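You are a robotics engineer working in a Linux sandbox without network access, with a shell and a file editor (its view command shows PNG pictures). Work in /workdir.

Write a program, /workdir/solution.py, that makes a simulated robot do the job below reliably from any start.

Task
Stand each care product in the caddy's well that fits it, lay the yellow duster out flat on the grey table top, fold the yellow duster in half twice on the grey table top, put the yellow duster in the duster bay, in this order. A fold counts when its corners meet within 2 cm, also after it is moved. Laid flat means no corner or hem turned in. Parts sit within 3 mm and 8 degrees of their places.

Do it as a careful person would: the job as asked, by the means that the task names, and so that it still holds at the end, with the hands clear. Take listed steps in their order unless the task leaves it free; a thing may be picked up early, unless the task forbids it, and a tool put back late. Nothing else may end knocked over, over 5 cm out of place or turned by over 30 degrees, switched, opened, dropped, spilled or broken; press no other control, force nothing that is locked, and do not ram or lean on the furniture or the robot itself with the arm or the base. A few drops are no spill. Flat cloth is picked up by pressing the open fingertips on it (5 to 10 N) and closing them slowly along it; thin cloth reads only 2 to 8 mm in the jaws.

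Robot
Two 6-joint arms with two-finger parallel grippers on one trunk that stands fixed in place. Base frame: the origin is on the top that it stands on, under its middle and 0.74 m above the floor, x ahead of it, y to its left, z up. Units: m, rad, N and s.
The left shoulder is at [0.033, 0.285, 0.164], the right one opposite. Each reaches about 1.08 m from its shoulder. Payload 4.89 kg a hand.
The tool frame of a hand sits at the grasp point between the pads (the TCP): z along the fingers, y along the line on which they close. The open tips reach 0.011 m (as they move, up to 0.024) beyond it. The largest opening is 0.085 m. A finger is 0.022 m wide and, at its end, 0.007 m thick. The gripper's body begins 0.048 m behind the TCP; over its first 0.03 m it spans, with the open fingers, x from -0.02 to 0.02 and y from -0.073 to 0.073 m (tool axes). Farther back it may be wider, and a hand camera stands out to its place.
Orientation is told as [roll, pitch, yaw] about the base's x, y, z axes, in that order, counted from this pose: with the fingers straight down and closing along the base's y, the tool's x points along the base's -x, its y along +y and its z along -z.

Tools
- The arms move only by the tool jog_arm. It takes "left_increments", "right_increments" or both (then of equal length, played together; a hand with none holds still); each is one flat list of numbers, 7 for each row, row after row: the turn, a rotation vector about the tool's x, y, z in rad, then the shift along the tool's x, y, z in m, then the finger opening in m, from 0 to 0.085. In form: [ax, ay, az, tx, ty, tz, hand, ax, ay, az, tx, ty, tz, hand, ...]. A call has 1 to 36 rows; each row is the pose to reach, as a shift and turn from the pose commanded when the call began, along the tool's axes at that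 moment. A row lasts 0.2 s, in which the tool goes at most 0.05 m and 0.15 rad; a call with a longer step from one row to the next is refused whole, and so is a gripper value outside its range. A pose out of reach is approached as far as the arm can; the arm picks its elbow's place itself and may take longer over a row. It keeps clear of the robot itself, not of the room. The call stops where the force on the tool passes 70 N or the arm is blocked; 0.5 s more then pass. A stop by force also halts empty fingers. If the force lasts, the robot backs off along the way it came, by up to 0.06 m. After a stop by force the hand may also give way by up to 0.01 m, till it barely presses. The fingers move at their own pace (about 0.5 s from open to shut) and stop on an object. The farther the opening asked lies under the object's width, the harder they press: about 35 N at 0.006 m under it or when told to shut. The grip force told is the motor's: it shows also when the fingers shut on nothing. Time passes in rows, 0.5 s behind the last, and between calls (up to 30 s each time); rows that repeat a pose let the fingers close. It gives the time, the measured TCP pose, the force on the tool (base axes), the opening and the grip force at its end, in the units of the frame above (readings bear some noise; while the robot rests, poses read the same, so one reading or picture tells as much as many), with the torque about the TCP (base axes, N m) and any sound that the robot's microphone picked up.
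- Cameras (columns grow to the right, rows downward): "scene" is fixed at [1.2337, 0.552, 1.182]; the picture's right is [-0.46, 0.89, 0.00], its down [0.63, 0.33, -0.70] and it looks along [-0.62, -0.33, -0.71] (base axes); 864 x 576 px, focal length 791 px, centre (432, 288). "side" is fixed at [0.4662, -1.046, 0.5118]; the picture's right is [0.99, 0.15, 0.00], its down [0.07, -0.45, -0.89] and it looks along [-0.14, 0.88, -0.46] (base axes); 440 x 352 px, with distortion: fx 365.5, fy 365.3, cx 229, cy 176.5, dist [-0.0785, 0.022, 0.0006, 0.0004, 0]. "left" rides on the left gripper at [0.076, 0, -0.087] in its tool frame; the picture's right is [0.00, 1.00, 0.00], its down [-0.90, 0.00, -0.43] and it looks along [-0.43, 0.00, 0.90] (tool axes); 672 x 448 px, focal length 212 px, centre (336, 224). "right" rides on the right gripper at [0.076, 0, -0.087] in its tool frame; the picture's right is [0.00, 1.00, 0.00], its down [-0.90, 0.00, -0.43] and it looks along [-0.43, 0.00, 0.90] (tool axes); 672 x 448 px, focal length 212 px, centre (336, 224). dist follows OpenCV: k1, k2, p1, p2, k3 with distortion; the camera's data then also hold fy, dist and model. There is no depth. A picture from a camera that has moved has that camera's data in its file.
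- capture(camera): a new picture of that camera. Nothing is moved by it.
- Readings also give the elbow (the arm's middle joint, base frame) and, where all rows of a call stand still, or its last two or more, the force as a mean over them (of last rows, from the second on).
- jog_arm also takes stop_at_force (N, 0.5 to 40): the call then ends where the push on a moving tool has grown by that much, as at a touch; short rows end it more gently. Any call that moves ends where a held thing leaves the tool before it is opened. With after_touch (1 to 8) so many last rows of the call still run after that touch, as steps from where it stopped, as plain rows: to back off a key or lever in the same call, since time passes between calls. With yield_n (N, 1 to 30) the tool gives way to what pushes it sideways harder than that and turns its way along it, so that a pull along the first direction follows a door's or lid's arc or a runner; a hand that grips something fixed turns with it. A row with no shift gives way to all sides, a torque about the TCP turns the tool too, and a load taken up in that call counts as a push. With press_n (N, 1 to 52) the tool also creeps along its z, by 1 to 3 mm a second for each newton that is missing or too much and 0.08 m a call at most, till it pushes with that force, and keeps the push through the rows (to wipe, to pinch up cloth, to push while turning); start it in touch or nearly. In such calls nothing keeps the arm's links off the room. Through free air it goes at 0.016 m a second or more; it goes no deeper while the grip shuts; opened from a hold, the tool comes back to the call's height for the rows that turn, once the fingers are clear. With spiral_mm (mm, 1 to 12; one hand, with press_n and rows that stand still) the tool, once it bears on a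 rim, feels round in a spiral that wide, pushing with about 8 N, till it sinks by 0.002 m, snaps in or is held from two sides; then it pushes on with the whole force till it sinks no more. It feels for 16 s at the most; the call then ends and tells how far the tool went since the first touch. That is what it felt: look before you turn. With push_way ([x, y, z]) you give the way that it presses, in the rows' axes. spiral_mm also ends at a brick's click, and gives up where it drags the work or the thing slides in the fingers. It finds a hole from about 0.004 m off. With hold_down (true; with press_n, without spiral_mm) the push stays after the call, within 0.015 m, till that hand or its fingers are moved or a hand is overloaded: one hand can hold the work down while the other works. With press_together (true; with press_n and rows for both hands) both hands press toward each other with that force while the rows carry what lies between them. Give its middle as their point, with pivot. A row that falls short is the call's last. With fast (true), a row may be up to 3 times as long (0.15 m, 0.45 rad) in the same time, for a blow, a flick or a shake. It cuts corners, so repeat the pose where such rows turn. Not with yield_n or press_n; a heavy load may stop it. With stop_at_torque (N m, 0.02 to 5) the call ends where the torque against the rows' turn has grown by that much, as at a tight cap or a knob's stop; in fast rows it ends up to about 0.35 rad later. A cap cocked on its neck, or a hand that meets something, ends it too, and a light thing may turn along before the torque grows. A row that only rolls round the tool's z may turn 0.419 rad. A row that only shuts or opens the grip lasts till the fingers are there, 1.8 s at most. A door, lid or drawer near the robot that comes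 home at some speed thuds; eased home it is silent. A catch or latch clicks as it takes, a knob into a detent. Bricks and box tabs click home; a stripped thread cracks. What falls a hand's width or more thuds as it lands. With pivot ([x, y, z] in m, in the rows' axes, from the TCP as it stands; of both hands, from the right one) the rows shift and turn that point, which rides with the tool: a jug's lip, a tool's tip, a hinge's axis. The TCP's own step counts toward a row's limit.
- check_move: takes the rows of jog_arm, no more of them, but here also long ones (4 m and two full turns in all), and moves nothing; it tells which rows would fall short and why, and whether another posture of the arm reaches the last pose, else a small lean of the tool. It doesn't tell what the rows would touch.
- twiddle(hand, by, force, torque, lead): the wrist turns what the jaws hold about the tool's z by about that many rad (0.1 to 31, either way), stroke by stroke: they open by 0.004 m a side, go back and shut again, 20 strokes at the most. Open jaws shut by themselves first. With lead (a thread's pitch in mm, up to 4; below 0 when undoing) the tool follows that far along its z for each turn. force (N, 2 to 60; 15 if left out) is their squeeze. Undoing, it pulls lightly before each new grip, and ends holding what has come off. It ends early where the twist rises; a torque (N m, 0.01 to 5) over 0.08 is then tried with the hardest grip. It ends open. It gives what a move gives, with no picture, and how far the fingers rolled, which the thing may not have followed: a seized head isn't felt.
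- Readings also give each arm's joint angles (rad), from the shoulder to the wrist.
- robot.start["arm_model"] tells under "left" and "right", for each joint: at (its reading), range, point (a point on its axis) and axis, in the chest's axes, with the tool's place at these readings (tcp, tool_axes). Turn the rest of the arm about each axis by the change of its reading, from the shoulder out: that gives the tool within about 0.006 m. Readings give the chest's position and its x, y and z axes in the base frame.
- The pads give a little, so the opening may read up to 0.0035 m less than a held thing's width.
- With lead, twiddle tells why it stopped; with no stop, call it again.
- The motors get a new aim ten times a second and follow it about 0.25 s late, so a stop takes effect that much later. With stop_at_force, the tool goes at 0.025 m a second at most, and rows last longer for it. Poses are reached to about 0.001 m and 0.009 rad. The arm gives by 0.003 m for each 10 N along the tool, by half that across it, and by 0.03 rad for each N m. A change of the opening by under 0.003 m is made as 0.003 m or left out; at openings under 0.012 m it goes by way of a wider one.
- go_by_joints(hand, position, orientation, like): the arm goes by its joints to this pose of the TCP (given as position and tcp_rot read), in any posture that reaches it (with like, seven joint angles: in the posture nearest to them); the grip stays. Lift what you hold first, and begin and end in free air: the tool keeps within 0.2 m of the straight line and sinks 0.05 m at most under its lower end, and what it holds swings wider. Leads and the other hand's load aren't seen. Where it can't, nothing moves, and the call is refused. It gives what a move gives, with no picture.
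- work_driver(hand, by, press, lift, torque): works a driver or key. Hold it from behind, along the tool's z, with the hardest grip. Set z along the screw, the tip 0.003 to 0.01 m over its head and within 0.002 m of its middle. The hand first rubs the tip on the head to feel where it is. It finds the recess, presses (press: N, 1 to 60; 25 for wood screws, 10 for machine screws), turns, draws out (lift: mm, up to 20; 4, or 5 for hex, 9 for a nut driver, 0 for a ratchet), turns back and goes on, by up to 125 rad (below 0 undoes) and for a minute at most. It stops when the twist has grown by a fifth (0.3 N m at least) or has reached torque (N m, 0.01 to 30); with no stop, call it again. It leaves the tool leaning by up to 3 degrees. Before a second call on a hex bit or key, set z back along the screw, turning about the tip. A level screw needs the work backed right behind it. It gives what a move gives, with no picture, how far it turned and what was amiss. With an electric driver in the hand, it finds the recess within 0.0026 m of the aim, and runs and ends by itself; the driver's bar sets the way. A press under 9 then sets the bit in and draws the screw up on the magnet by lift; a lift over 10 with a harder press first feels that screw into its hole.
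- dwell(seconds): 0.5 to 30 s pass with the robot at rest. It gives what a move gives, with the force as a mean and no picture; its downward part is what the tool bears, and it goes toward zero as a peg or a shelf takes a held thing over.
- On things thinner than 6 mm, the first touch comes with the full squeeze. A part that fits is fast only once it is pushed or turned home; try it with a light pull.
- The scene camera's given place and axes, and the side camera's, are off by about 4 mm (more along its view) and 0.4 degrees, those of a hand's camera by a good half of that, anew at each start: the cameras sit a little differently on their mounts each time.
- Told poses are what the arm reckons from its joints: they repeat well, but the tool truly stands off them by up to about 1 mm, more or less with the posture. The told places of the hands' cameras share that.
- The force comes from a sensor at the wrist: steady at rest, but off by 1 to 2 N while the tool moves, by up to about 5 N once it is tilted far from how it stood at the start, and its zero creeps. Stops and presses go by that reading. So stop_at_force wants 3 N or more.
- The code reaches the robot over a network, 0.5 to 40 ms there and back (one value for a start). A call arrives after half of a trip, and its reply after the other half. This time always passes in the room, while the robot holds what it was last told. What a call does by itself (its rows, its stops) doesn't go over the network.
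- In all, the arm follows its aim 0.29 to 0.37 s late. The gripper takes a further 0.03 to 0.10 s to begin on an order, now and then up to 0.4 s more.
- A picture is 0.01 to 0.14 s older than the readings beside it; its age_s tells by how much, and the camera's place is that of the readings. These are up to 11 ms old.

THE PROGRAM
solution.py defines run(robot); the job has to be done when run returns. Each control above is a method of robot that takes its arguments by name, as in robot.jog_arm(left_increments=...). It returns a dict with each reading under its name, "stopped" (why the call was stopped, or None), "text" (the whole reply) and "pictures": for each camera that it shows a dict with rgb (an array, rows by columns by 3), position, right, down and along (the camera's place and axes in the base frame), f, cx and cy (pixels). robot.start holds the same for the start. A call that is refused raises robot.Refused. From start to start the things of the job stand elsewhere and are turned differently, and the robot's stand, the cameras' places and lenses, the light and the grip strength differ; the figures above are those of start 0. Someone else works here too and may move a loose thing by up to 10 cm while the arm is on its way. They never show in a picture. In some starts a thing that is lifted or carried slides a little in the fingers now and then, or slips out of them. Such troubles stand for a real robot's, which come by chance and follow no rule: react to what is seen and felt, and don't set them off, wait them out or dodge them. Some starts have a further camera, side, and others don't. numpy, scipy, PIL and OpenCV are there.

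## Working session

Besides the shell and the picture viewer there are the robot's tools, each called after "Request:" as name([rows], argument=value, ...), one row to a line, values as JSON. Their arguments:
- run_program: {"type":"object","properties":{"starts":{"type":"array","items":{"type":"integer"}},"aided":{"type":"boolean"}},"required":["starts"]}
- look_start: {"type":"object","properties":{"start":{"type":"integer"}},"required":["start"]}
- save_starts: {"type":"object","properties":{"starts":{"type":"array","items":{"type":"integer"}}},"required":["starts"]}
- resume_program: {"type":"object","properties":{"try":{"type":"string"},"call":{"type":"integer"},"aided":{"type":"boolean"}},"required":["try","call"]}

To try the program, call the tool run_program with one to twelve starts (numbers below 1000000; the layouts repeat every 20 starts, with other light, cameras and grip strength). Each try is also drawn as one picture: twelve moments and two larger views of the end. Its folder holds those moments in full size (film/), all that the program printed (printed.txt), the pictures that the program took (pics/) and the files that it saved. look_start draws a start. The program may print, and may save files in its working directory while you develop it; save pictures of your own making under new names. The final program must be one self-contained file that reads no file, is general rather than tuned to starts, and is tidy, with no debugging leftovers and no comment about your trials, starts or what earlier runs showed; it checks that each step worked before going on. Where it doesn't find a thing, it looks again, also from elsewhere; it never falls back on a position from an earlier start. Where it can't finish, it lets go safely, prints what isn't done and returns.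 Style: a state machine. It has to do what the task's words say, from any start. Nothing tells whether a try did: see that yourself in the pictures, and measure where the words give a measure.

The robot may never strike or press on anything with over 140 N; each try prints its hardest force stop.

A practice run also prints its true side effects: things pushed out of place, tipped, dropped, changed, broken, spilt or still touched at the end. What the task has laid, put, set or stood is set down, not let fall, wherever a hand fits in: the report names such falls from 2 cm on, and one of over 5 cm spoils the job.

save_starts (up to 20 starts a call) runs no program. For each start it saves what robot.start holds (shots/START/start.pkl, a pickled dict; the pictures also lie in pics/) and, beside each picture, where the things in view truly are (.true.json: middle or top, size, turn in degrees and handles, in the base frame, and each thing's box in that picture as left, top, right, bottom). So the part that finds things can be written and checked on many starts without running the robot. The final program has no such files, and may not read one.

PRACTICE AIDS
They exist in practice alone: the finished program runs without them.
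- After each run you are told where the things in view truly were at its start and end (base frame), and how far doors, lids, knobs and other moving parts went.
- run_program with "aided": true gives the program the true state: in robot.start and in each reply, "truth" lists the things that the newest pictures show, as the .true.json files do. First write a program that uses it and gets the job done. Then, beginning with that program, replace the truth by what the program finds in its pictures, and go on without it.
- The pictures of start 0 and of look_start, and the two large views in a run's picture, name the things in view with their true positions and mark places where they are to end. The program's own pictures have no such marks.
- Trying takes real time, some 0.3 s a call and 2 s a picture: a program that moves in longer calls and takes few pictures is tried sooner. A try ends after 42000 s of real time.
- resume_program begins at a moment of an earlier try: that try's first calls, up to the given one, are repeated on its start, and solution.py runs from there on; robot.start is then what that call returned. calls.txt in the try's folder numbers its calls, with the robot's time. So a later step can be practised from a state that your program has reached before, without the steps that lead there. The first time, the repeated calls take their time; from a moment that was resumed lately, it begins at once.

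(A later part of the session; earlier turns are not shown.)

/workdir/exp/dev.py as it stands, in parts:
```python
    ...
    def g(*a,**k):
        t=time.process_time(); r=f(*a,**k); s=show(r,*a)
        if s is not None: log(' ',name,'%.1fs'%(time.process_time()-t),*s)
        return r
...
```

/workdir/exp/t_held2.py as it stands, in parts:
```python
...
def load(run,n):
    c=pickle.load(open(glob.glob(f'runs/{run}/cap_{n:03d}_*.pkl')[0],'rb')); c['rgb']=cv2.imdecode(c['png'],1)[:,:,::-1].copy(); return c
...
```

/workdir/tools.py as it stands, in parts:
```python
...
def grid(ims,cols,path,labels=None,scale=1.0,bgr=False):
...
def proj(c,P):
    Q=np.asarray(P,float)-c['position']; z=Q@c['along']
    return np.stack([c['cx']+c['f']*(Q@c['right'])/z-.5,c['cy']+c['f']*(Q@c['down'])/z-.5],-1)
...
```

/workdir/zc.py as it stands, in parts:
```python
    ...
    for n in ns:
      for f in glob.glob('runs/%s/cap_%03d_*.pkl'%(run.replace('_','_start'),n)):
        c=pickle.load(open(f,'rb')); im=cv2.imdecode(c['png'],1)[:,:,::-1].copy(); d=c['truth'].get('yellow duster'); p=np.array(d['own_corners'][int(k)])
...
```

Request:
resume_program(try="018_start4", call=251, aided=true)

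```text
start 4: the program ran to its end; ended at 476 s after 17 calls; force stops 0; side effects: none; picture: runs/025_start4/film.png
truly, at the start (base frame, m): oak oil bottle middle [0.12, -0.176, 0.053], turned -69.0 degrees; touch-up paint pot middle [0.313, -0.306, 0.03], turned 118.0 degrees; wax brush middle [0.2, -0.114, 0.053], turned 82.0 degrees; scratch pen middle [0.252, -0.201, 0.038], turned 115.0 degrees; beeswax tin middle [0.453, -0.138, 0.022], turned -169.0 degrees; glue bottle middle [0.37, -0.071, 0.044], turned 171.0 degrees; wax filler stick middle [0.487, -0.249, 0.03], turned 126.0 degrees; yellow duster middle [0.343, 0.08, 0.019], its own corners [[0.348, -0.016, 0.001], [0.301, 0.112, 0.004], [0.386, 0.199, 0.001], [0.392, 0.011, 0.001]], 28% lying open; grey table top top [0.25, 0.1, 0.0], turned 90.0 degrees; duster bay top [0.442, 0.43, 0.006], turned 90.0 degrees; oak caddy middle [0.385, 0.43, 0.017], turned 90.0 degrees
truly, at the end (base frame, m): oak oil bottle middle [0.251, 0.35, 0.059], turned -68.0 degrees; touch-up paint pot middle [0.254, 0.507, 0.036], turned 88.0 degrees; wax brush middle [0.243, 0.404, 0.059], turned 172.0 degrees; scratch pen middle [0.243, 0.449, 0.044], turned 85.0 degrees; beeswax tin middle [0.301, 0.43, 0.028], turned -168.0 degrees; glue bottle middle [0.311, 0.356, 0.05], turned 169.0 degrees; wax filler stick middle [0.312, 0.504, 0.036], turned 90.0 degrees; yellow duster middle [0.374, -0.008, 0.006], its own corners [[0.335, -0.107, 0.002], [0.284, -0.084, 0.001], [0.281, -0.082, 0.002], [0.309, -0.078, 0.001]], 29% lying open; grey table top top [0.25, 0.1, 0.0], turned 90.0 degrees; duster bay top [0.442, 0.43, 0.006], turned 90.0 degrees; oak caddy middle [0.385, 0.43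, 0.017], turned 90.0 degrees
```

Request:
resume_program(try="017_start4", call=236, aided=true)

```text
start 4: the program ran to its end; ended at 459 s after 24 calls; force stops 0; side effects: none; picture: runs/026_start4/film.png
truly, at the start (base frame, m): oak oil bottle middle [0.12, -0.176, 0.053], turned -69.0 degrees; touch-up paint pot middle [0.313, -0.306, 0.03], turned 118.0 degrees; wax brush middle [0.2, -0.114, 0.053], turned 82.0 degrees; scratch pen middle [0.252, -0.201, 0.038], turned 115.0 degrees; beeswax tin middle [0.453, -0.138, 0.022], turned -169.0 degrees; glue bottle middle [0.37, -0.071, 0.044], turned 171.0 degrees; wax filler stick middle [0.487, -0.249, 0.03], turned 126.0 degrees; yellow duster middle [0.343, 0.08, 0.019], its own corners [[0.348, -0.016, 0.001], [0.301, 0.112, 0.004], [0.386, 0.199, 0.001], [0.392, 0.011, 0.001]], 28% lying open; grey table top top [0.25, 0.1, 0.0], turned 90.0 degrees; duster bay top [0.442, 0.43, 0.006], turned 90.0 degrees; oak caddy middle [0.385, 0.43, 0.017], turned 90.0 degrees
truly, at the end (base frame, m): oak oil bottle middle [0.251, 0.35, 0.059], turned -68.0 degrees; touch-up paint pot middle [0.254, 0.507, 0.036], turned 88.0 degrees; wax brush middle [0.243, 0.404, 0.059], turned 172.0 degrees; scratch pen middle [0.243, 0.449, 0.044], turned 85.0 degrees; beeswax tin middle [0.301, 0.43, 0.028], turned -168.0 degrees; glue bottle middle [0.311, 0.356, 0.05], turned 169.0 degrees; wax filler stick middle [0.312, 0.504, 0.036], turned 90.0 degrees; yellow duster middle [0.318, -0.067, 0.023], its own corners [[0.24, -0.09, 0.001], [0.244, -0.117, 0.005], [0.272, -0.157, 0.001], [0.249, -0.075, 0.004]], 19% lying open; grey table top top [0.25, 0.1, 0.0], turned 90.0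 degrees; duster bay top [0.442, 0.43, 0.006], turned 90.0 degrees; oak caddy middle [0.385, 0.43, 0.017], turned 90.0 degrees
fold: stopped in row 8 (left hand): the held thing left the tool; the commanded pose is now the measured one
```

```bash
cd /workdir; grep -hE "RESULT|CRASH|PRINT|VARI|press_n" runs/{025,026}_start4/log.txt | cut -c1-260
```

```text
[0.0 c0] VARIANT force=20,b2=.004
[458.4 c6]   jog 11 {'press_n': 20}  l [0.4331, -0.0045, 0.028, 0.007, 0.444, -0.01] w 0.0083 F [0.2, -0.8, 24.8] r [0.3051, -0.0049, 0.0284, 0.005, -0.457, 0.004] w 0.0077 F [3.2, 1.3, 14.3]
[458.4 c7] RESULT pinched w [8.3, 7.7] gap 291 [[12, -18, 0], [-2, 24, 0], [-2, 22, 0], [12, -22, -1]]
[475.4 c17] RESULT folded gap 60 [[33, -19, 2], [-18, 4, 1], [-21, 6, 2], [7, 10, 1]]
[0.0 c0] VARIANT force=20,b1=.004,b2=.004
[424.9 c6]   jog 11 {'press_n': 7}  l [0.3283, 0.1438, 0.0257, 1.538, 0.0, -0.004] w 0.0024 F [-0.5, 0.2, -1.1] r [0.3165, -0.1498, 0.0259, 1.534, 0.004, 0.005] w 0.0024 F [2.0, -0.5, 1.9]
[424.9 c7] RESULT pinched w [2.4, 2.4] gap 440 [[-20, 4, 1], [-19, 1, 0], [20, -2, 0], [17, -1, 0]]
[436.8 c16] RESULT fold1 gap 331 [[0, 165, 1], [1, -162, 1], [1, -166, 3], [-1, 162, 3]]
[453.2 c20]   jog 11 {'press_n': 20}  l [0.43, -0.0056, 0.0282, 0.007, 0.447, -0.007] w 0.008 F [-0.9, 0.9, 19.9] r [0.3049, -0.0036, 0.0272, 0.0, -0.456, 0.005] w 0.0053 F [-2.4, -5.2, 26.7]
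[453.2 c21] RESULT pinched w [8.0, 5.3] gap 295 [[3, -21, 0], [3, 15, 0], [4, 15, -1], [3, -27, 0]]
[455.4 c22] PRINT fold: stopped in row 8 (left hand): the held thing left the tool; the commanded pose is now the measured one
[459.2 c24] RESULT folded gap 85 [[-11, 20, 1], [-7, -7, 5], [21, -47, 1], [-2, 35, 4]]
```

```bash
cd /workdir; grep -E "jog|cap" runs/025_start4/log.txt | sed -n 6,16p | cut -c1-230; cat > zf.py <<'E'
"""zf.py cols run:caps : zoom on the fingertips"""
import sys,glob,tools,cv2,numpy as np,pickle
ims=[];lab=[]
for spec in sys.argv[2:]:
    run,rng=spec.split(':'); ns=[n for r in rng.split(',') for n in range(int(r.split('-')[0]),int(r.split('-')[-1])+1)]
    for n in ns:
      for f in glob.glob('runs/%s/cap_%03d_*.pkl'%(run.replace('_','_start'),n)):
        c=pickle.load(open(f,'rb')); im=cv2.imdecode(c['png'],1)[:,:,::-1].copy()
        if c['cam'] in('scene','side'):
            p=np.mean([q[:3] for q in c['poses'].values() if q[2]<.39],0)-[0,0,.05]; m=tools.proj(c,p); s=2.2
        else: m=np.array([336,235]); s=2.4
        A=np.array([[s,0,160-s*m[0]],[0,s,200-s*m[1]]]); im=cv2.warpAffine(im,A,(320,400),flags=cv2.INTER_CUBIC)
        ims.append((255*(im/255.)**.8).astype('u1')); lab.append('%s#%d %s w%.1f'%(run,n,c['tag'][-8:],1000*c['widths'].get(c['cam'],0)))
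tools.grid(ims,int(sys.argv[1]),'v/g.png',lab,1)
E
python3 zf.py 6 025_4:3-7 026_4:9 026_4:3 024_4:3-6 022_4:3
```

```text
[458.4 c6]   jog 11 {'press_n': 20}  l [0.4331, -0.0045, 0.028, 0.007, 0.444, -0.01] w 0.0083 F [0.2, -0.8, 24.8] r [0.3051, -0.0049, 0.0284, 0.005, -0.457, 0.004] w 0.0077 F [3.2, 1.3, 14.3]
[458.4 c7]   cap 3 left fold_pinched
[461.1 c8]   jog 10   l [0.4425, -0.1834, 0.198, 0.003, 0.452, 0.005] w 0.0024 F [-6.1, 0.5, -0.1] r [0.3056, -0.1854, 0.199, -0.0, -0.457, 0.004] w 0.0027 F [6.4, -0.3, 0.3]
[461.1 c9]   cap 4 scene fold_hanging
[464.5 c10]   jog 12   l [0.4408, 0.0706, 0.0292, -0.002, 0.452, -0.606] w 0.0024 F [-6.3, 1.5, 4.5] r [0.3082, 0.0685, 0.031, 0.007, -0.457, -0.605] w 0.0027 F [7.5, -0.4, 3.9]
[464.5 c11]   cap 5 left fold_laid
[464.5 c12]   cap 6 right fold_laid
[468.0 c13]   jog 4   l [0.4399, 0.0704, 0.0306, -0.004, 0.452, -0.606] w 0.0196 F [0.4, 2.7, -0.2] r [0.3091, 0.0685, 0.0339, 0.009, -0.457, -0.607] w 0.0196 F [2.3, 0.6, -2.1]
[469.3 c14]   jog 3   l [0.4708, 0.1158, 0.087, 0.002, 0.447, -0.599] w 0.0196 F [0.2, 3.6, -1.8] r [0.2777, 0.1133, 0.0866, -0.002, -0.451, -0.603] w 0.0196 F [1.8, 0.0, -2.3]
[472.3 c15]   jog 6   r [0.4015, 0.0187, 0.2266, 0.004, 0.0, 0.007] w 0.0852 F [1.7, -0.3, -0.6]
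[475.4 c16]   jog 12   l [0.4988, 0.5016, 0.3978, 0.004, -0.002, -0.002] w 0.0848 F [0.1, -0.2, -0.3]
```

View /workdir/v/g.png

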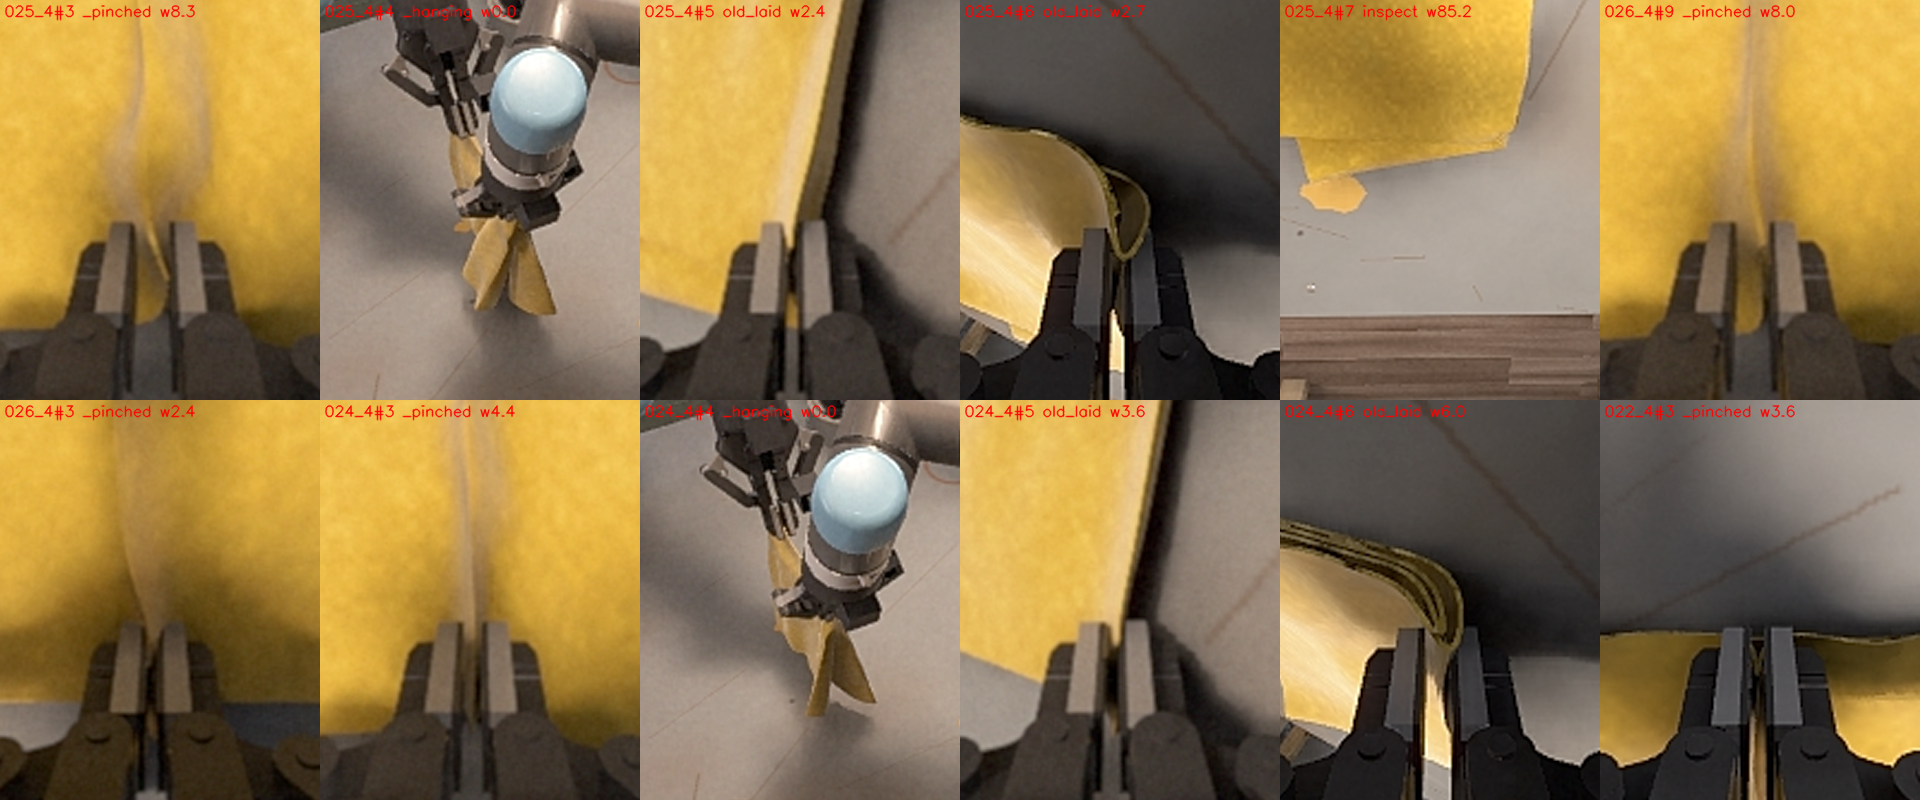

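```bash
cd /workdir && wc -l src/* && cat build.sh && cat src/80_duster.py
```

```text
    68 src/00_head.py
   149 src/10_arms.py
   238 src/20_things.py
   191 src/30_motion.py
   102 src/40_pictures.py
   128 src/42_fit.py
   120 src/43_products.py
   142 src/44_outline.py
   121 src/50_plan.py
   194 src/55_pinch.py
   147 src/60_scene.py
   294 src/70_stock.py
   293 src/80_duster.py
    76 src/90_job.py
  2263 total
#!/bin/bash
cat src/[0-9]*.py "$@" > solution.py; python3 -m py_compile solution.py
# ---------------------------------------------------------------- the steps for the duster

CLOTH_IN_JAWS, WIDE_SWEEP, STROKE_FORCE = 0.0011, 0.06, 3.0
VIEW_DISTANCES = (0.48, 0.40, 0.32)


def corner_likeness(corner):
    return min(corner.lengths.min(), 0.06) + 0.2 * min(corner.lengths.max(), 0.12) - 0.15 * abs(corner.angle - math.pi / 2)


def hem_flaws(outline, a, b, heading):
    """How little the line from one corner to another looks like a whole hem with the cloth on its left.

    Corners that trailed behind when the cloth was laid towards `heading` are the likeliest true ones.
    """
    span, aside = norm(b.place - a.place), (outline.points - a.place) @ across(unit(b.place - a.place))
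    if not 0.18 < span < 0.40 or aside.max() < -aside.min():
        return np.inf
    ahead = outline.points @ heading
    less, more = sorted((ahead.max() - corner.place @ heading) / max(np.ptp(ahead), 0.01) for corner in (a, b))
    return (max(span - SIDE - 0.01, 0) / 0.005 + max(SIDE - span, 0) / 0.1 - aside.min() / 0.07
            + 0.85 * sum(abs(corner.angle - math.pi / 2) for corner in (a, b)) - 2 * more - 0.65 * less)


class DusterSteps:
    """The states that lay the duster flat, fold it and stow it."""

    def __init__(self, hands, scene):
        self.hands, self.scene, self.map = hands, scene, TableMap()
        self.outline = self.expected = self.plan = None
        self.heading, self.crease = np.zeros(2), None
        self.folds, self.stowed = 0, False
        self.moves = []

    @property
    def space(self):
        return Workspace(self.scene.table, self.scene.caddy)

    def find(self):
        """Look down on the duster until all of it is in view."""
        scene = self.scene
        places = [self.space.middle if self.expected is None else self.expected]
        places += [np.array(point) for point in ((0.36, -0.2), (0.36, 0.15), (0.40, 0.42), (0.36, -0.45))]
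        distance, best = VIEW_DISTANCES[self.folds], None
        for _ in range(6):
            place = places.pop(0)
            picture = scene.look_at(at_height(np.maximum(place, (0.3, -0.45)), 0.0), distance)
            outline, distance = self.map.outline(picture, scene.caddy), VIEW_DISTANCES[0]
            if outline and outline.cut < 0.01 and norm(outline.middle - place) < 0.1:
                return outline
            if outline and best is None:
                places.insert(0, outline.middle)
            elif outline or not places:
                return outline or best
            best = outline or best
        return best

    def inspect(self):
        """See how the duster lies, and choose what to do with it next."""
        self.hands.choose_parking(self.scene.things())
        outline = self.outline = self.find()
        if outline is None:
            raise Trouble("the duster was not found")
        self.expected = outline.middle
        if self.folds and not self.folded_well(outline):
            print("The fold is not true, so the duster is opened again.")
            self.folds = 0
            return State.HANG
        if self.folds == 2:
            self.stowed = self.in_bay(outline)
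            return State.FINISH if self.stowed else State.STOW
        if self.folds == 1 or self.lies_flat(outline):
            return State.FOLD
        return self.next_to_unfold(outline)

    def lies_flat(self, outline):
        return (outline.sides.min() > SIDE - 0.003 and outline.area > SIDE ** 2 and outline.dent < 0.009
                and self.scene.caddy.footprint(outline.points).min() > 0.005)

    def folded_well(self, outline):
        """Whether the outline is that of a half or a quarter whose corners meet."""
        wanted = SIDE / 2 * np.array([1, 1, 2, 2] if self.folds == 1 else [1, 1, 1, 1])
        off = np.sort(outline.sides) - wanted
        return -0.025 < off.min() and off.max() < 0.018 and outline.dent < 0.016

    def in_bay(self, outline):
        caddy = self.scene.caddy
        local = (at_height(outline.points, 0.0) - caddy.origin) @ caddy.axes
        return bool((np.abs(local[:, :2] - BAY_MIDDLE) < BAY_HALF).all())

    def next_to_unfold(self, outline):
        """Hang the duster by a corner, open it by both ends, then spread it until that leads no further."""
        share = outline.area / SIDE ** 2
        since = len(list(itertools.takewhile(lambda state: state is not State.HANG, reversed(self.moves))))
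        if self.moves and not since and np.ptp(outline.points @ self.heading) > 0.3:
            return State.OPEN_OUT
        patience = 3 if share < 0.6 else 5 if share < 0.85 else 10
        flaws = min((flaws for flaws, _, _ in self.hems()), default=np.inf)
        return State.SPREAD if since < patience and flaws < (2.0 if self.heading.any() and since else 0.5) else State.HANG

    def hems(self):
        """The pairs of corners that may be the ends of a hem, as (flaws, first, second), the likeliest first."""
        pairs = [(hem_flaws(self.outline, a, b, self.heading), a, b)
                 for a, b in itertools.permutations(self.outline.corners, 2)]
        return sorted((pair for pair in pairs if np.isfinite(pair[0])), key=lambda pair: pair[0])

    def hang(self):
        """Lift the duster by one corner and lay it out lengthwise, which brings out the opposite corner."""
        corners = sorted(self.outline.corners, key=lambda corner: -corner_likeness(corner))
        tries = self.moves.count(State.HANG)
        pinches = [Pinch.of_hem(corner.place, corner.inward, WIDE_SWEEP) for corner in corners]
        pinches += [Pinch.of_hem(point, self.outline.inward(point), WIDE_SWEEP) for point in self.outline.points[::60]]
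        skipped = int(tries > 2 and tries % 2 == 1)
        return self.unfold(State.HANG, [(cost + 3 * rank, ways) for rank, pinch in enumerate(pinches[skipped:])
                                        for cost, ways in self.space.hangs(pinch)])

    def open_out(self):
        """Lift the drawn-out duster by both its ends and lay it out sideways, which brings out a third corner."""
        outline = self.outline
        first = outline.points[np.argmax(outline.points @ self.heading)]
        second = outline.points[np.argmax(norm(outline.points - first))]
        axis, options = unit(second - first), []
        for twists in itertools.product((0.0, -0.45, 0.45), (0.0, -0.45, 0.45)):
            pinches = [Pinch.of_hem(point, turned(unit(outline.inward(point) + way * axis), twist), WIDE_SWEEP)
                       for point, way, twist in zip((first, second), (1, -1), twists)]
            ways = self.space.spreads(pinches, (across(axis), -across(axis)), math.sqrt(2) * SIDE, slack=True)
            options += [(cost + 4 * np.abs(twists).sum(), led) for cost, led in ways]
        return self.unfold(State.OPEN_OUT, options)

    def corner_pinch(self, corner, along, body):
        """Pinch square to the hem beside a corner, or straight into the corner if there is no cloth for that."""
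        line = corner.place + INSET * along + np.arange(-0.01, 0.04, 0.001)[:, None] * body
        pinch = Pinch.of_hem(line[np.argmax(self.outline.distance(line) < 0)], body)
        if corner.angle < 1.2 or self.outline.distance(np.linspace(line[-1], pinch.place, 3)).max() > -0.008:
            return Pinch.of_hem(corner.place, self.outline.inward(corner.place))
        return pinch

    def spread(self):
        """Lift the duster by both ends of a hem and lay it out."""
        options, rumpled = [], self.outline.area < 0.9 * SIDE ** 2
        for flaws, a, b in self.hems()[:4]:
            along = unit(b.place - a.place)
            body = across(along)
            pinches = [self.corner_pinch(a, along, body), self.corner_pinch(b, -along, body)]
            slack = rumpled or norm(b.place - a.place) < SIDE - 0.01
            ways = self.space.spreads(pinches, [body], SIDE + 0.06 * rumpled, slack)
            options += [(cost + 3 * flaws, led) for cost, led in ways]
        return self.unfold(State.SPREAD, options)

    def unfold(self, move, options):
        self.moves.append(move)
        self.carry(options)
        pinch, _ = next(iter(self.plan.values()))
        self.heading = unit(pinch.way[-1, :2] - pinch.way[-2, :2])
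        self.expected = self.release_hem() - 0.11 * self.heading
        return State.INSPECT

    def fold(self):
        """Lift the duster by its middle line, so that the corners hang together, and lay it down double."""
        frame, options = self.outline.frame, []
        middles = (frame + np.roll(frame, -1, 0)) / 2
        headings = [((1, 0), 0), ((0, 1), 1), ((-1, 0), 1.5)] if self.folds == 0 else [((0, 1), 0), ((1, 0), 1.5)]
        for side in range(2):
            if self.outline.sides[side] > 0.75 * SIDE:
                for (heading, extra), bow in itertools.product(headings, (FOLD_BOW, FOLD_BOW / 2)):
                    ways = self.space.folds(middles[side::2], [heading], bow)
                    options += [(cost + extra + 2 * (FOLD_BOW - bow), pinches) for cost, pinches in ways]
        self.carry(options)
        self.crease = self.outward(next(iter(self.plan)))
        self.expected = self.release_fold() - 0.05 * self.crease
        self.folds += 1
        return State.INSPECT

    def stow(self):
        """Draw the duster into the bay by the middle of its second fold."""
        frame = self.outline.frame
        ends = np.array([frame, np.roll(frame, -1, 0)])
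        inwards = across(unit(ends[1] - ends[0]))
        side = np.argmin(inwards @ self.crease)
        self.carry(list(self.space.stows(ends[:, side].mean(0), inwards[side])))
        self.crease = self.scene.caddy.axes[:2, 1]
        self.expected = self.release_fold() - 0.03 * self.crease
        return State.INSPECT

    def carry(self, options):
        """Pinch up the duster and take it along the way of the best of these options."""
        hands, things = self.hands, self.scene.things()
        plan = best_plan(hands, options, things)
        if not plan:
            raise Trouble("the duster cannot be reached")
        hands.arrange({hand: poses[0] for hand, (_, poses) in plan.items()}, things,
                      {hand: pinch.opening for hand, (pinch, _) in plan.items()})
        hand, (pinch, _) = next(iter(plan.items()))
        if self.changed(self.scene.see(hand), pinch.place) > 0.2:
            raise Trouble("the duster has been moved")
        self.plan = plan
        self.sweep()
        if not all(map(self.holds, plan)):
            raise Trouble("the duster was not pinched")
        hands.go({hand: poses[3:LIFTED] for hand, (_, poses) in plan.items()}, 0.04)
        if not all(map(self.holds, plan)):
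            raise Trouble("the duster has slipped")
        self.lay(self.draw_taut())

    def draw_taut(self):
        """Part the hands as far as planned or until the cloth is taut; gives what each lacks of the plan."""
        hands, plan = self.hands, self.plan
        lacking = {hand: np.zeros(3) for hand in plan}
        if len(plan) == 2:
            now, then = (plan["left"][1][index, :3] - plan["right"][1][index, :3] for index in (LIFTED - 1, LIFTED))
            half = np.array([1, -1])[:, None] * (then - now) / 2
            goals = {hand: moved(hands.aim[hand], shift) for hand, shift in zip(HANDS, half)}
            if norm(then - now) > 0.002 and hands.move(goals, 0.003, stop_at_force=4):
                lacking = {hand: (goals[hand] - hands.aim[hand])[:3] + 0.003 * unit(shift)
                           for hand, shift in zip(HANDS, half)}
        return lacking

    def lay(self, lacking):
        self.hands.go({hand: moved(poses[LIFTED:], -lacking[hand]) for hand, (_, poses) in self.plan.items()}, 0.028)
        if not all(map(self.holds, self.plan)):
            raise Trouble("the duster has slipped")

    def changed(self, picture, place):
        """The share of the table around a place where the cloth no longer lies as its outline says."""
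        points = place + spread_out(*2 * [np.arange(-0.09, 0.091, 0.01)])[:, :2]
        yellow, seen = self.map.yellow(picture, self.scene.caddy, points)
        outside = self.outline.distance(points)
        clear = seen & (np.abs(outside) > 0.008)
        return (yellow != (outside < 0))[clear].sum() / max(clear.sum(), 1)

    def holds(self, hand):
        return self.hands.width(hand) > CLOTH_IN_JAWS

    def sweep(self):
        """Press the open fingertips on the cloth and close them slowly along it."""
        rows, openings, options = {}, {}, {}
        for hand, (pinch, poses) in self.plan.items():
            rows[hand], openings[hand] = pinch.sweep(poses[1, 3])
            if pinch.step:
                options["push_way"] = (-UP @ tool_axes(rows[hand][0])).tolist()
        self.hands.go({hand: rows[hand][0] for hand in rows})
        self.hands.play(rows, openings, press_n=PINCH_FORCE, **options)

    def outward(self, hand):
        pinch = self.plan[hand][0]
        return -turned(pinch.inward, pinch.way[-1, 3])

    def release_hem(self):
        """Tuck the held hem's flap forward, and stroke the gathered cloth out flat as the fingers open."""
        hands, outward = self.hands, {hand: self.outward(hand) for hand in self.plan}
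        hands.go({hand: moved(hands.aim[hand], (*-0.016 * outward[hand], -0.013)) for hand in outward}, 0.01)
        shares, common = np.array([0, 0, 0.25, 0.5, 0.75, 1]), np.mean(list(outward.values()), 0)
        hands.play({hand: [moved(hands.aim[hand], share * (0.016 * way + 0.006 * common)) for share in shares]
                    for hand, way in outward.items()}, press_n=STROKE_FORCE)
        return self.stroke_open({hand: 0.5 * way for hand, way in outward.items()})

    def stroke_open(self, drifts):
        """Open the fingers as far as they swept, pressing lightly; each hand drifts by this share of the opening."""
        hands, rows, openings = self.hands, {}, {}
        for hand, drift in drifts.items():
            openings[hand] = np.clip(np.arange(-1, 8) / 6, 0, 1) * (self.plan[hand][0].opening + 0.002)
            rows[hand] = np.array([moved(hands.aim[hand], (*opening * drift, tip_length(opening) - TIP))
                                   for opening in openings[hand]])
        hands.play(rows, openings, press_n=STROKE_FORCE)
        return self.withdraw()

    def release_fold(self):
        hands = self.hands
        hands.play({hand: [hands.aim[hand]] * 4 for hand in self.plan}, dict.fromkeys(self.plan, (0.01, 0.015, 0.02, 0.02)))
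        return self.withdraw()

    def withdraw(self):
        """Draw the open hands back along their fingers; gives the point between them."""
        hands, aims = self.hands, {hand: self.hands.aim[hand] for hand in self.plan}
        self.plan = None
        hands.go({hand: moved(aim, -0.08 * tool_axes(aim)[:, 2]) for hand, aim in aims.items()}, 0.03)
        return np.mean(list(aims.values()), 0)[:2]

    def recover(self):
        """After trouble: set down cloth that is still held, let go and rise."""
        hands = self.hands
        if self.plan:
            held = [hand for hand in self.plan if self.holds(hand) and hands.aim[hand][2] > TIP + 0.02]
            if held:
                clear = min(self.scene.caddy.footprint(hands.aim[hand]) for hand in held) > 0.06
                hands.move({hand: moved(hands.aim[hand], z=TIP + 0.01 + (0.0 if clear else WALL_TOP)) for hand in held})
            hands.grip({hand: pinch.opening for hand, (pinch, _) in self.plan.items()})
            self.heading = np.zeros(2)
        self.plan = None
        hands.rise(0.14)
        return State.INSPECT
```

```bash
cd /workdir && cat src/55_pinch.py src/90_job.py
```

```text
# ---------------------------------------------------------------- planning how to carry cloth

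PINCH_FORCE, HOVER, TIP = 7.0, 0.07, tip_length(0.0)
SWEEP, FLAP, INSET = 0.05, 0.012, 0.017
STOW_DEPTH, FOLDED_THICKNESS, FOLD_BOW = 0.034, 0.005, 0.6
SKIM, LANDED, HEM_LANDED = 0.11, 0.004, 0.016
WIDEST_HOLD, LIFTED = 0.315, 6


@dataclass
class Pinch:
    """Two fingers sweep cloth up along the line `inward` and meet at `place`.

    At a hem the inner finger stands still, elsewhere both move. The hand leans to the left
    of that line by `lean`, and the outer finger starts lower than the inner one by `step`.
    The way lists the fingertips' stations as (x, y, z, turn, bow): the turn counts from the
    pinch, and the bow tilts the hand away from the cloth.
    """
    place: np.ndarray
    inward: np.ndarray
    opening: float = SWEEP
    at_hem: bool = True
    lean: float = 0.0
    step: float = 0.0
    way: np.ndarray = None

    @classmethod
    def of_hem(cls, point, inward, opening=SWEEP):
        return cls(point + (opening + FLAP) * inward, inward, opening)

    def posed(self, stations, yaw, tips=TIP):
        side = np.sign(math.sin(yaw - bearing(self.inward)))
        poses = make_pose(stations[:, :3], yaw + stations[:, 3], side * self.lean, -side * stations[:, 4])
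        poses[:, 2] += 0.011 * abs(math.sin(self.lean)) + 0.007 * np.abs(np.sin(stations[:, 4]))
        poses[:, :3] -= tips * tool_axes(poses)[..., 2]
        return poses

    def poses(self, arm, flipped):
        """The hand's poses: above the cloth, on it, closed, and along the way."""
        first = self.place - self.at_hem * self.inward * self.opening / 2
        stations = np.vstack([[*first, HOVER, 0, 0], [*first, 0, 0, 0], [*self.place, 0, 0, 0], self.way])
        poses = self.posed(stations, bearing(self.inward) + (math.pi if flipped else -math.pi) / 2)
        poses[:, 3] += arm.unwound(poses[0])[3] - poses[0, 3]
        return poses

    def sweep(self, yaw):
        """The rows and openings that close the fingers with both tips down."""
        openings = self.opening * (1 - np.clip(np.arange(-1, 10) / 8, 0, 1))
        bows = np.arcsin(np.minimum(self.step / np.maximum(openings, 0.001), 0.3))
        places = self.place - self.at_hem * self.inward * (openings / 2 * np.cos(bows))[:, None]
        stations = np.column_stack([places, 0.003 + openings / 2 * np.sin(bows), np.zeros_like(bows), bows])
        return self.posed(stations, yaw, np.array([[tip_length(opening)] for opening in openings])), openings


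def turned(v, angle):
    return v * math.cos(angle) + across(v) * math.sin(angle)


def middle_of(pinches):
    return np.mean([pinch.place for pinch in pinches], 0)


def with_way(pinches, stations, stretch=0.0):
    """The pinches, led as a pair whose middle passes these stations; the stretch is told for each or for all."""
    led = []
    for pinch in pinches:
        offset = pinch.place - middle_of(pinches)
        way = [[*(turned(offset + unit(offset) * more / 2, turn) + (x, y)), z, turn, bow]
               for (x, y, z, turn, bow), more in zip(stations, np.broadcast_to(stretch, len(stations)))]
        led.append(replace(pinch, way=np.array(way)))
    return led


def laying_way(pinches, turn, heading, end, length, run, bow=0.0):
    """Stations that lift cloth of this length clear, let its lower hem skim the table, and lay it out."""
    middle, start, top = middle_of(pinches), end - run * heading, length + 0.04
    return [[*middle, min(0.09, length - 0.03), 0, 0],
            [*(middle + start) / 2, max(0.5 * top + 0.09, min(top, 0.2)), turn / 2, 0],
            [*start, top, turn, 0],
            [*start + 0.01 * heading, length + 0.015, turn, 0],
            [*start + SKIM * heading, length - 0.025, turn, 0],
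            [*end, HEM_LANDED if pinches[0].at_hem else LANDED, turn, bow]]


def trailing_way(start, outward, heading, end, height, floor):
    """Stations that draw cloth along a curve, so low that most of it lies on what it passes over."""
    reach = norm(end - start)
    guides = np.array([start, start + 0.3 * reach * outward, end - 0.8 * reach * heading, end])
    share = np.linspace(0, 1, 13)[:, None]
    curve = sum(math.comb(3, k) * share ** k * (1 - share) ** (3 - k) * guide for k, guide in enumerate(guides))
    turns = np.unwrap(bearing(np.vstack([outward, curve[2:] - curve[:-2], heading])))
    heights = np.minimum(height, floor + LANDED + 0.8 * norm(curve - end))
    heights[:3] = 0.02, 0.04, height
    return np.column_stack([curve, heights, turns - turns[0], np.zeros(len(curve))])


def plan_pinches(hands, pinches, things):
    """The (cost, {hand: (pinch, poses)}) that carries out these pinches best, or None."""
    options = {}
    for hand, index, flipped in itertools.product(HANDS, range(len(pinches)), (False, True)):
        poses = pinches[index].poses(hands.arm[hand], flipped)
        passed = np.linspace(poses[:-1], poses[1:], 3, axis=1)[:, 1:]
        body = hands.arm[hand].body(passed, pinches[index].opening)
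        balls = whole(body)
        gap = np.minimum(own_gap(body) - OWN_MARGIN, room_gap(balls, things)).min()
        if gap > 0 and hands.reachable(hand, poses).all():
            cost = 0.2 * np.abs(poses[:, 3]).mean() + norm(poses[:, :2] - hands.arm[hand].foot[:2]).mean()
            options[hand, index, flipped] = (cost, gap, balls, poses)
    plans = []
    for keys in itertools.combinations(options, len(pinches)):
        if len({key[0] for key in keys}) == len({key[1] for key in keys}) == len(pinches):
            costs, gaps, balls, poses = zip(*(options[key] for key in keys))
            idle = OTHER[keys[0][0]]
            other = balls[1] if len(keys) > 1 else whole(hands.body(idle, hands.parked[idle]))
            gap = min(*gaps, ball_gap(balls[0], other).min() - ARMS_MARGIN)
            if gap > 0:
                plan = {key[0]: (pinches[key[1]], way) for key, way in zip(keys, poses)}
                plans.append((sum(costs) + 100 * max(0.015 - gap, 0), plan))
    return min(plans, key=lambda plan: plan[0], default=None)


def best_plan(hands, options, things):
    """The best plan for one of these (cost, pinches), or None."""
    best_cost, best = np.inf, None
    for cost, pinches in sorted(options, key=lambda option: option[0]):
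        if cost + 0.45 * len(pinches) + 0.5 > best_cost:
            break
        plan = plan_pinches(hands, pinches, things)
        if plan and cost + plan[0] < best_cost:
            best_cost, best = cost + plan[0], plan[1]
    return best


class Workspace:
    """The free part of the table beside the caddy, and the ways to lay the duster there."""

    def __init__(self, table, caddy):
        self.caddy, self.front = caddy, table[1, 0]
        self.left = min(caddy.to_base((x, -BLOCK_HALF[1], 0))[1] for x in (-0.06, 0.27))
        self.middle = np.array([self.front - 0.225, min(0.0, self.left - 0.22)])

    def hangs(self, pinch):
        """Ways to lift the duster by one point and lay it out lengthwise."""
        heading = np.array([0.0, -1.0])
        turn = np.clip(wrap(bearing(heading) - bearing(-pinch.inward)), -1.6, 1.6)
        for x, y, share in itertools.product((0.0, 0.04), (0.0, 0.05), (1.0, 0.5, 0.0)):
            end = np.array([max(self.middle[0] + 0.02, 0.38) + x, max(self.left - 0.61 - y, -0.46)])
            way = laying_way([pinch], share * turn, heading, end, 0.40, 0.50)
            yield 5 * (x + y) + 1 - share, with_way([pinch], way)

    def spreads(self, pinches, bodies, width, slack):
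        """Ways to lift the duster by two points and lay it out; it lies towards one of `bodies` from them.

        If it may be slack between them, the hands are free to part once it hangs.
        """
        length, shifts, runs = SIDE - SWEEP - FLAP, (0, -0.04, 0.03, -0.09, -0.14), (0.36, 0.33, 0.29)
        parting = max(WIDEST_HOLD - norm(pinches[1].place - pinches[0].place), 0.0) * slack
        middle = np.minimum(self.middle, (1.0, self.left - 0.06 - width / 2))
        for y, run, sign, body in itertools.product(shifts, runs, (-1, 1), bodies):
            heading = np.array([sign, 0.0])
            turn = wrap(bearing(heading) - bearing(-body))
            if abs(turn) < 2.1:
                way = laying_way(pinches, turn, heading, middle + (0, y) + (length - SIDE / 2) * heading, length, run)
                stretch = np.repeat([0.003, max(parting, 0.003)], 3)
                yield 8 * abs(y) + 15 * (0.36 - run) + 0.5 * abs(turn), with_way(pinches, way, stretch)

    def folds(self, ends, headings, bow):
        """Ways to lift the duster by both ends of its middle line and lay it down double."""
        line = unit(ends[1] - ends[0])
        length = SIDE / 2 - SWEEP / 2
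        leans = (0.0, 0.2) if norm(ends[1] - ends[0]) > 0.25 else (0.25, 0.35, 0.45, 0.6)
        shifts = ((0, 0), (0, -0.05), (0.04, 0), (0, -0.1), (0.04, -0.05), (-0.03, 0), (0, 0.04), (0.07, -0.1))
        for lean, sign, heading, shift in itertools.product(leans, (-1, 1), np.array(headings, float), shifts):
            inward, inset = sign * across(line), INSET + (0.008 if lean else 0.0)
            pinches = [Pinch(end + way * inset * line, inward, at_hem=False, lean=way * sign * lean)
                       for end, way in zip(ends, (1, -1))]
            turn = wrap(bearing(heading) - bearing(-inward))
            end = self.middle + shift + (length - SIDE / 4) * heading
            end[1] = min(end[1], self.left - 0.06 + 0.24 * min(heading[1], 0))
            if abs(turn) < 2.1:
                way = laying_way(pinches, turn, heading, end, length, 0.24, bow)
                yield 8 * norm(np.array(shift)) + 2 * lean + 0.5 * abs(turn), with_way(pinches, way, 0.002)

    def stows(self, point, inward):
        """Ways to draw the folded duster into the bay by the middle of a fold, which one finger pushes up."""
        pinch = Pinch(point + STOW_DEPTH * inward, inward, STOW_DEPTH + 0.008, step=FOLDED_THICKNESS)
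        heading = self.caddy.axes[:2, 1]
        end = self.caddy.to_base((*BAY_MIDDLE, 0))[:2] + (SIDE / 4 - 0.02) * heading
        way = trailing_way(pinch.place, -inward, heading, end, WALL_TOP + 0.025, BAY_FLOOR + 0.003)
        for bow in (0.45, 0.3, 0.0):
            way[-2:, 4] = 0.5 * bow, bow
            yield 10 * (0.45 - bow), with_way([pinch], way)


# ---------------------------------------------------------------- the job


class State(Enum):
    SURVEY = auto()
    SEARCH = auto()
    CHOOSE = auto()
    PICK = auto()
    CARRY = auto()
    INSERT = auto()
    SET_DOWN = auto()
    CHECK_WELLS = auto()
    RECOVER_PRODUCT = auto()
    INSPECT = auto()
    HANG = auto()
    OPEN_OUT = auto()
    SPREAD = auto()
    FOLD = auto()
    STOW = auto()
    RECOVER_DUSTER = auto()
    FINISH = auto()


class Job:
    """Runs the states; each one checks its own step and names the next."""

    VISITS = {State.SURVEY: 3, State.INSPECT: 45, State.RECOVER_PRODUCT: 25, State.RECOVER_DUSTER: 20}

    def __init__(self, robot):
        self.hands = Hands(robot)
        self.scene = Scene(self.hands)
        products = self.products = ProductSteps(self.hands, self.scene)
        duster = self.duster = DusterSteps(self.hands, self.scene)
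        self.product_steps = {
            State.SURVEY: products.survey, State.SEARCH: products.search, State.CHOOSE: products.choose,
            State.PICK: products.pick, State.CARRY: products.carry, State.INSERT: products.insert,
            State.SET_DOWN: products.set_down, State.CHECK_WELLS: products.check_wells,
            State.RECOVER_PRODUCT: products.recover}
        self.duster_steps = {
            State.INSPECT: duster.inspect, State.HANG: duster.hang, State.OPEN_OUT: duster.open_out,
            State.SPREAD: duster.spread, State.FOLD: duster.fold, State.STOW: duster.stow,
            State.RECOVER_DUSTER: duster.recover}

    def step(self, state):
        try:
            return {**self.product_steps, **self.duster_steps}[state]()
        except Trouble as trouble:
            print(f"{state.name.lower()}: {trouble}")
            return State.RECOVER_PRODUCT if state in self.product_steps else State.RECOVER_DUSTER

    def run(self):
        state, visits = State.SURVEY, Counter()
        while state is not State.FINISH and visits[state] < self.VISITS.get(state, 80):
            visits[state] += 1
            state = self.step(state)
        self.finish()

    def finish(self):
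        """Leave the hands empty and clear, and say what is not done."""
        hands, scene = self.hands, self.scene
        try:
            if self.products.grip:
                self.products.release_crooked(self.products.transfer.hand)
                hands.load = dict.fromkeys(HANDS)
            self.duster.recover()
            hands.arrange({}, scene.things())
        except Trouble as trouble:
            print(f"finish: {trouble}")
        undone = [f"the {kind.name} is not in its well" for kind in KINDS if kind not in scene.seated]
        if not self.duster.stowed:
            undone.append("the duster is not " + ("in its bay" if self.duster.folds == 2 else "folded and in its bay"))
        print("Not done: " + "; ".join(undone) if undone else "Done.")


def run(robot):
    Job(robot).run()
```

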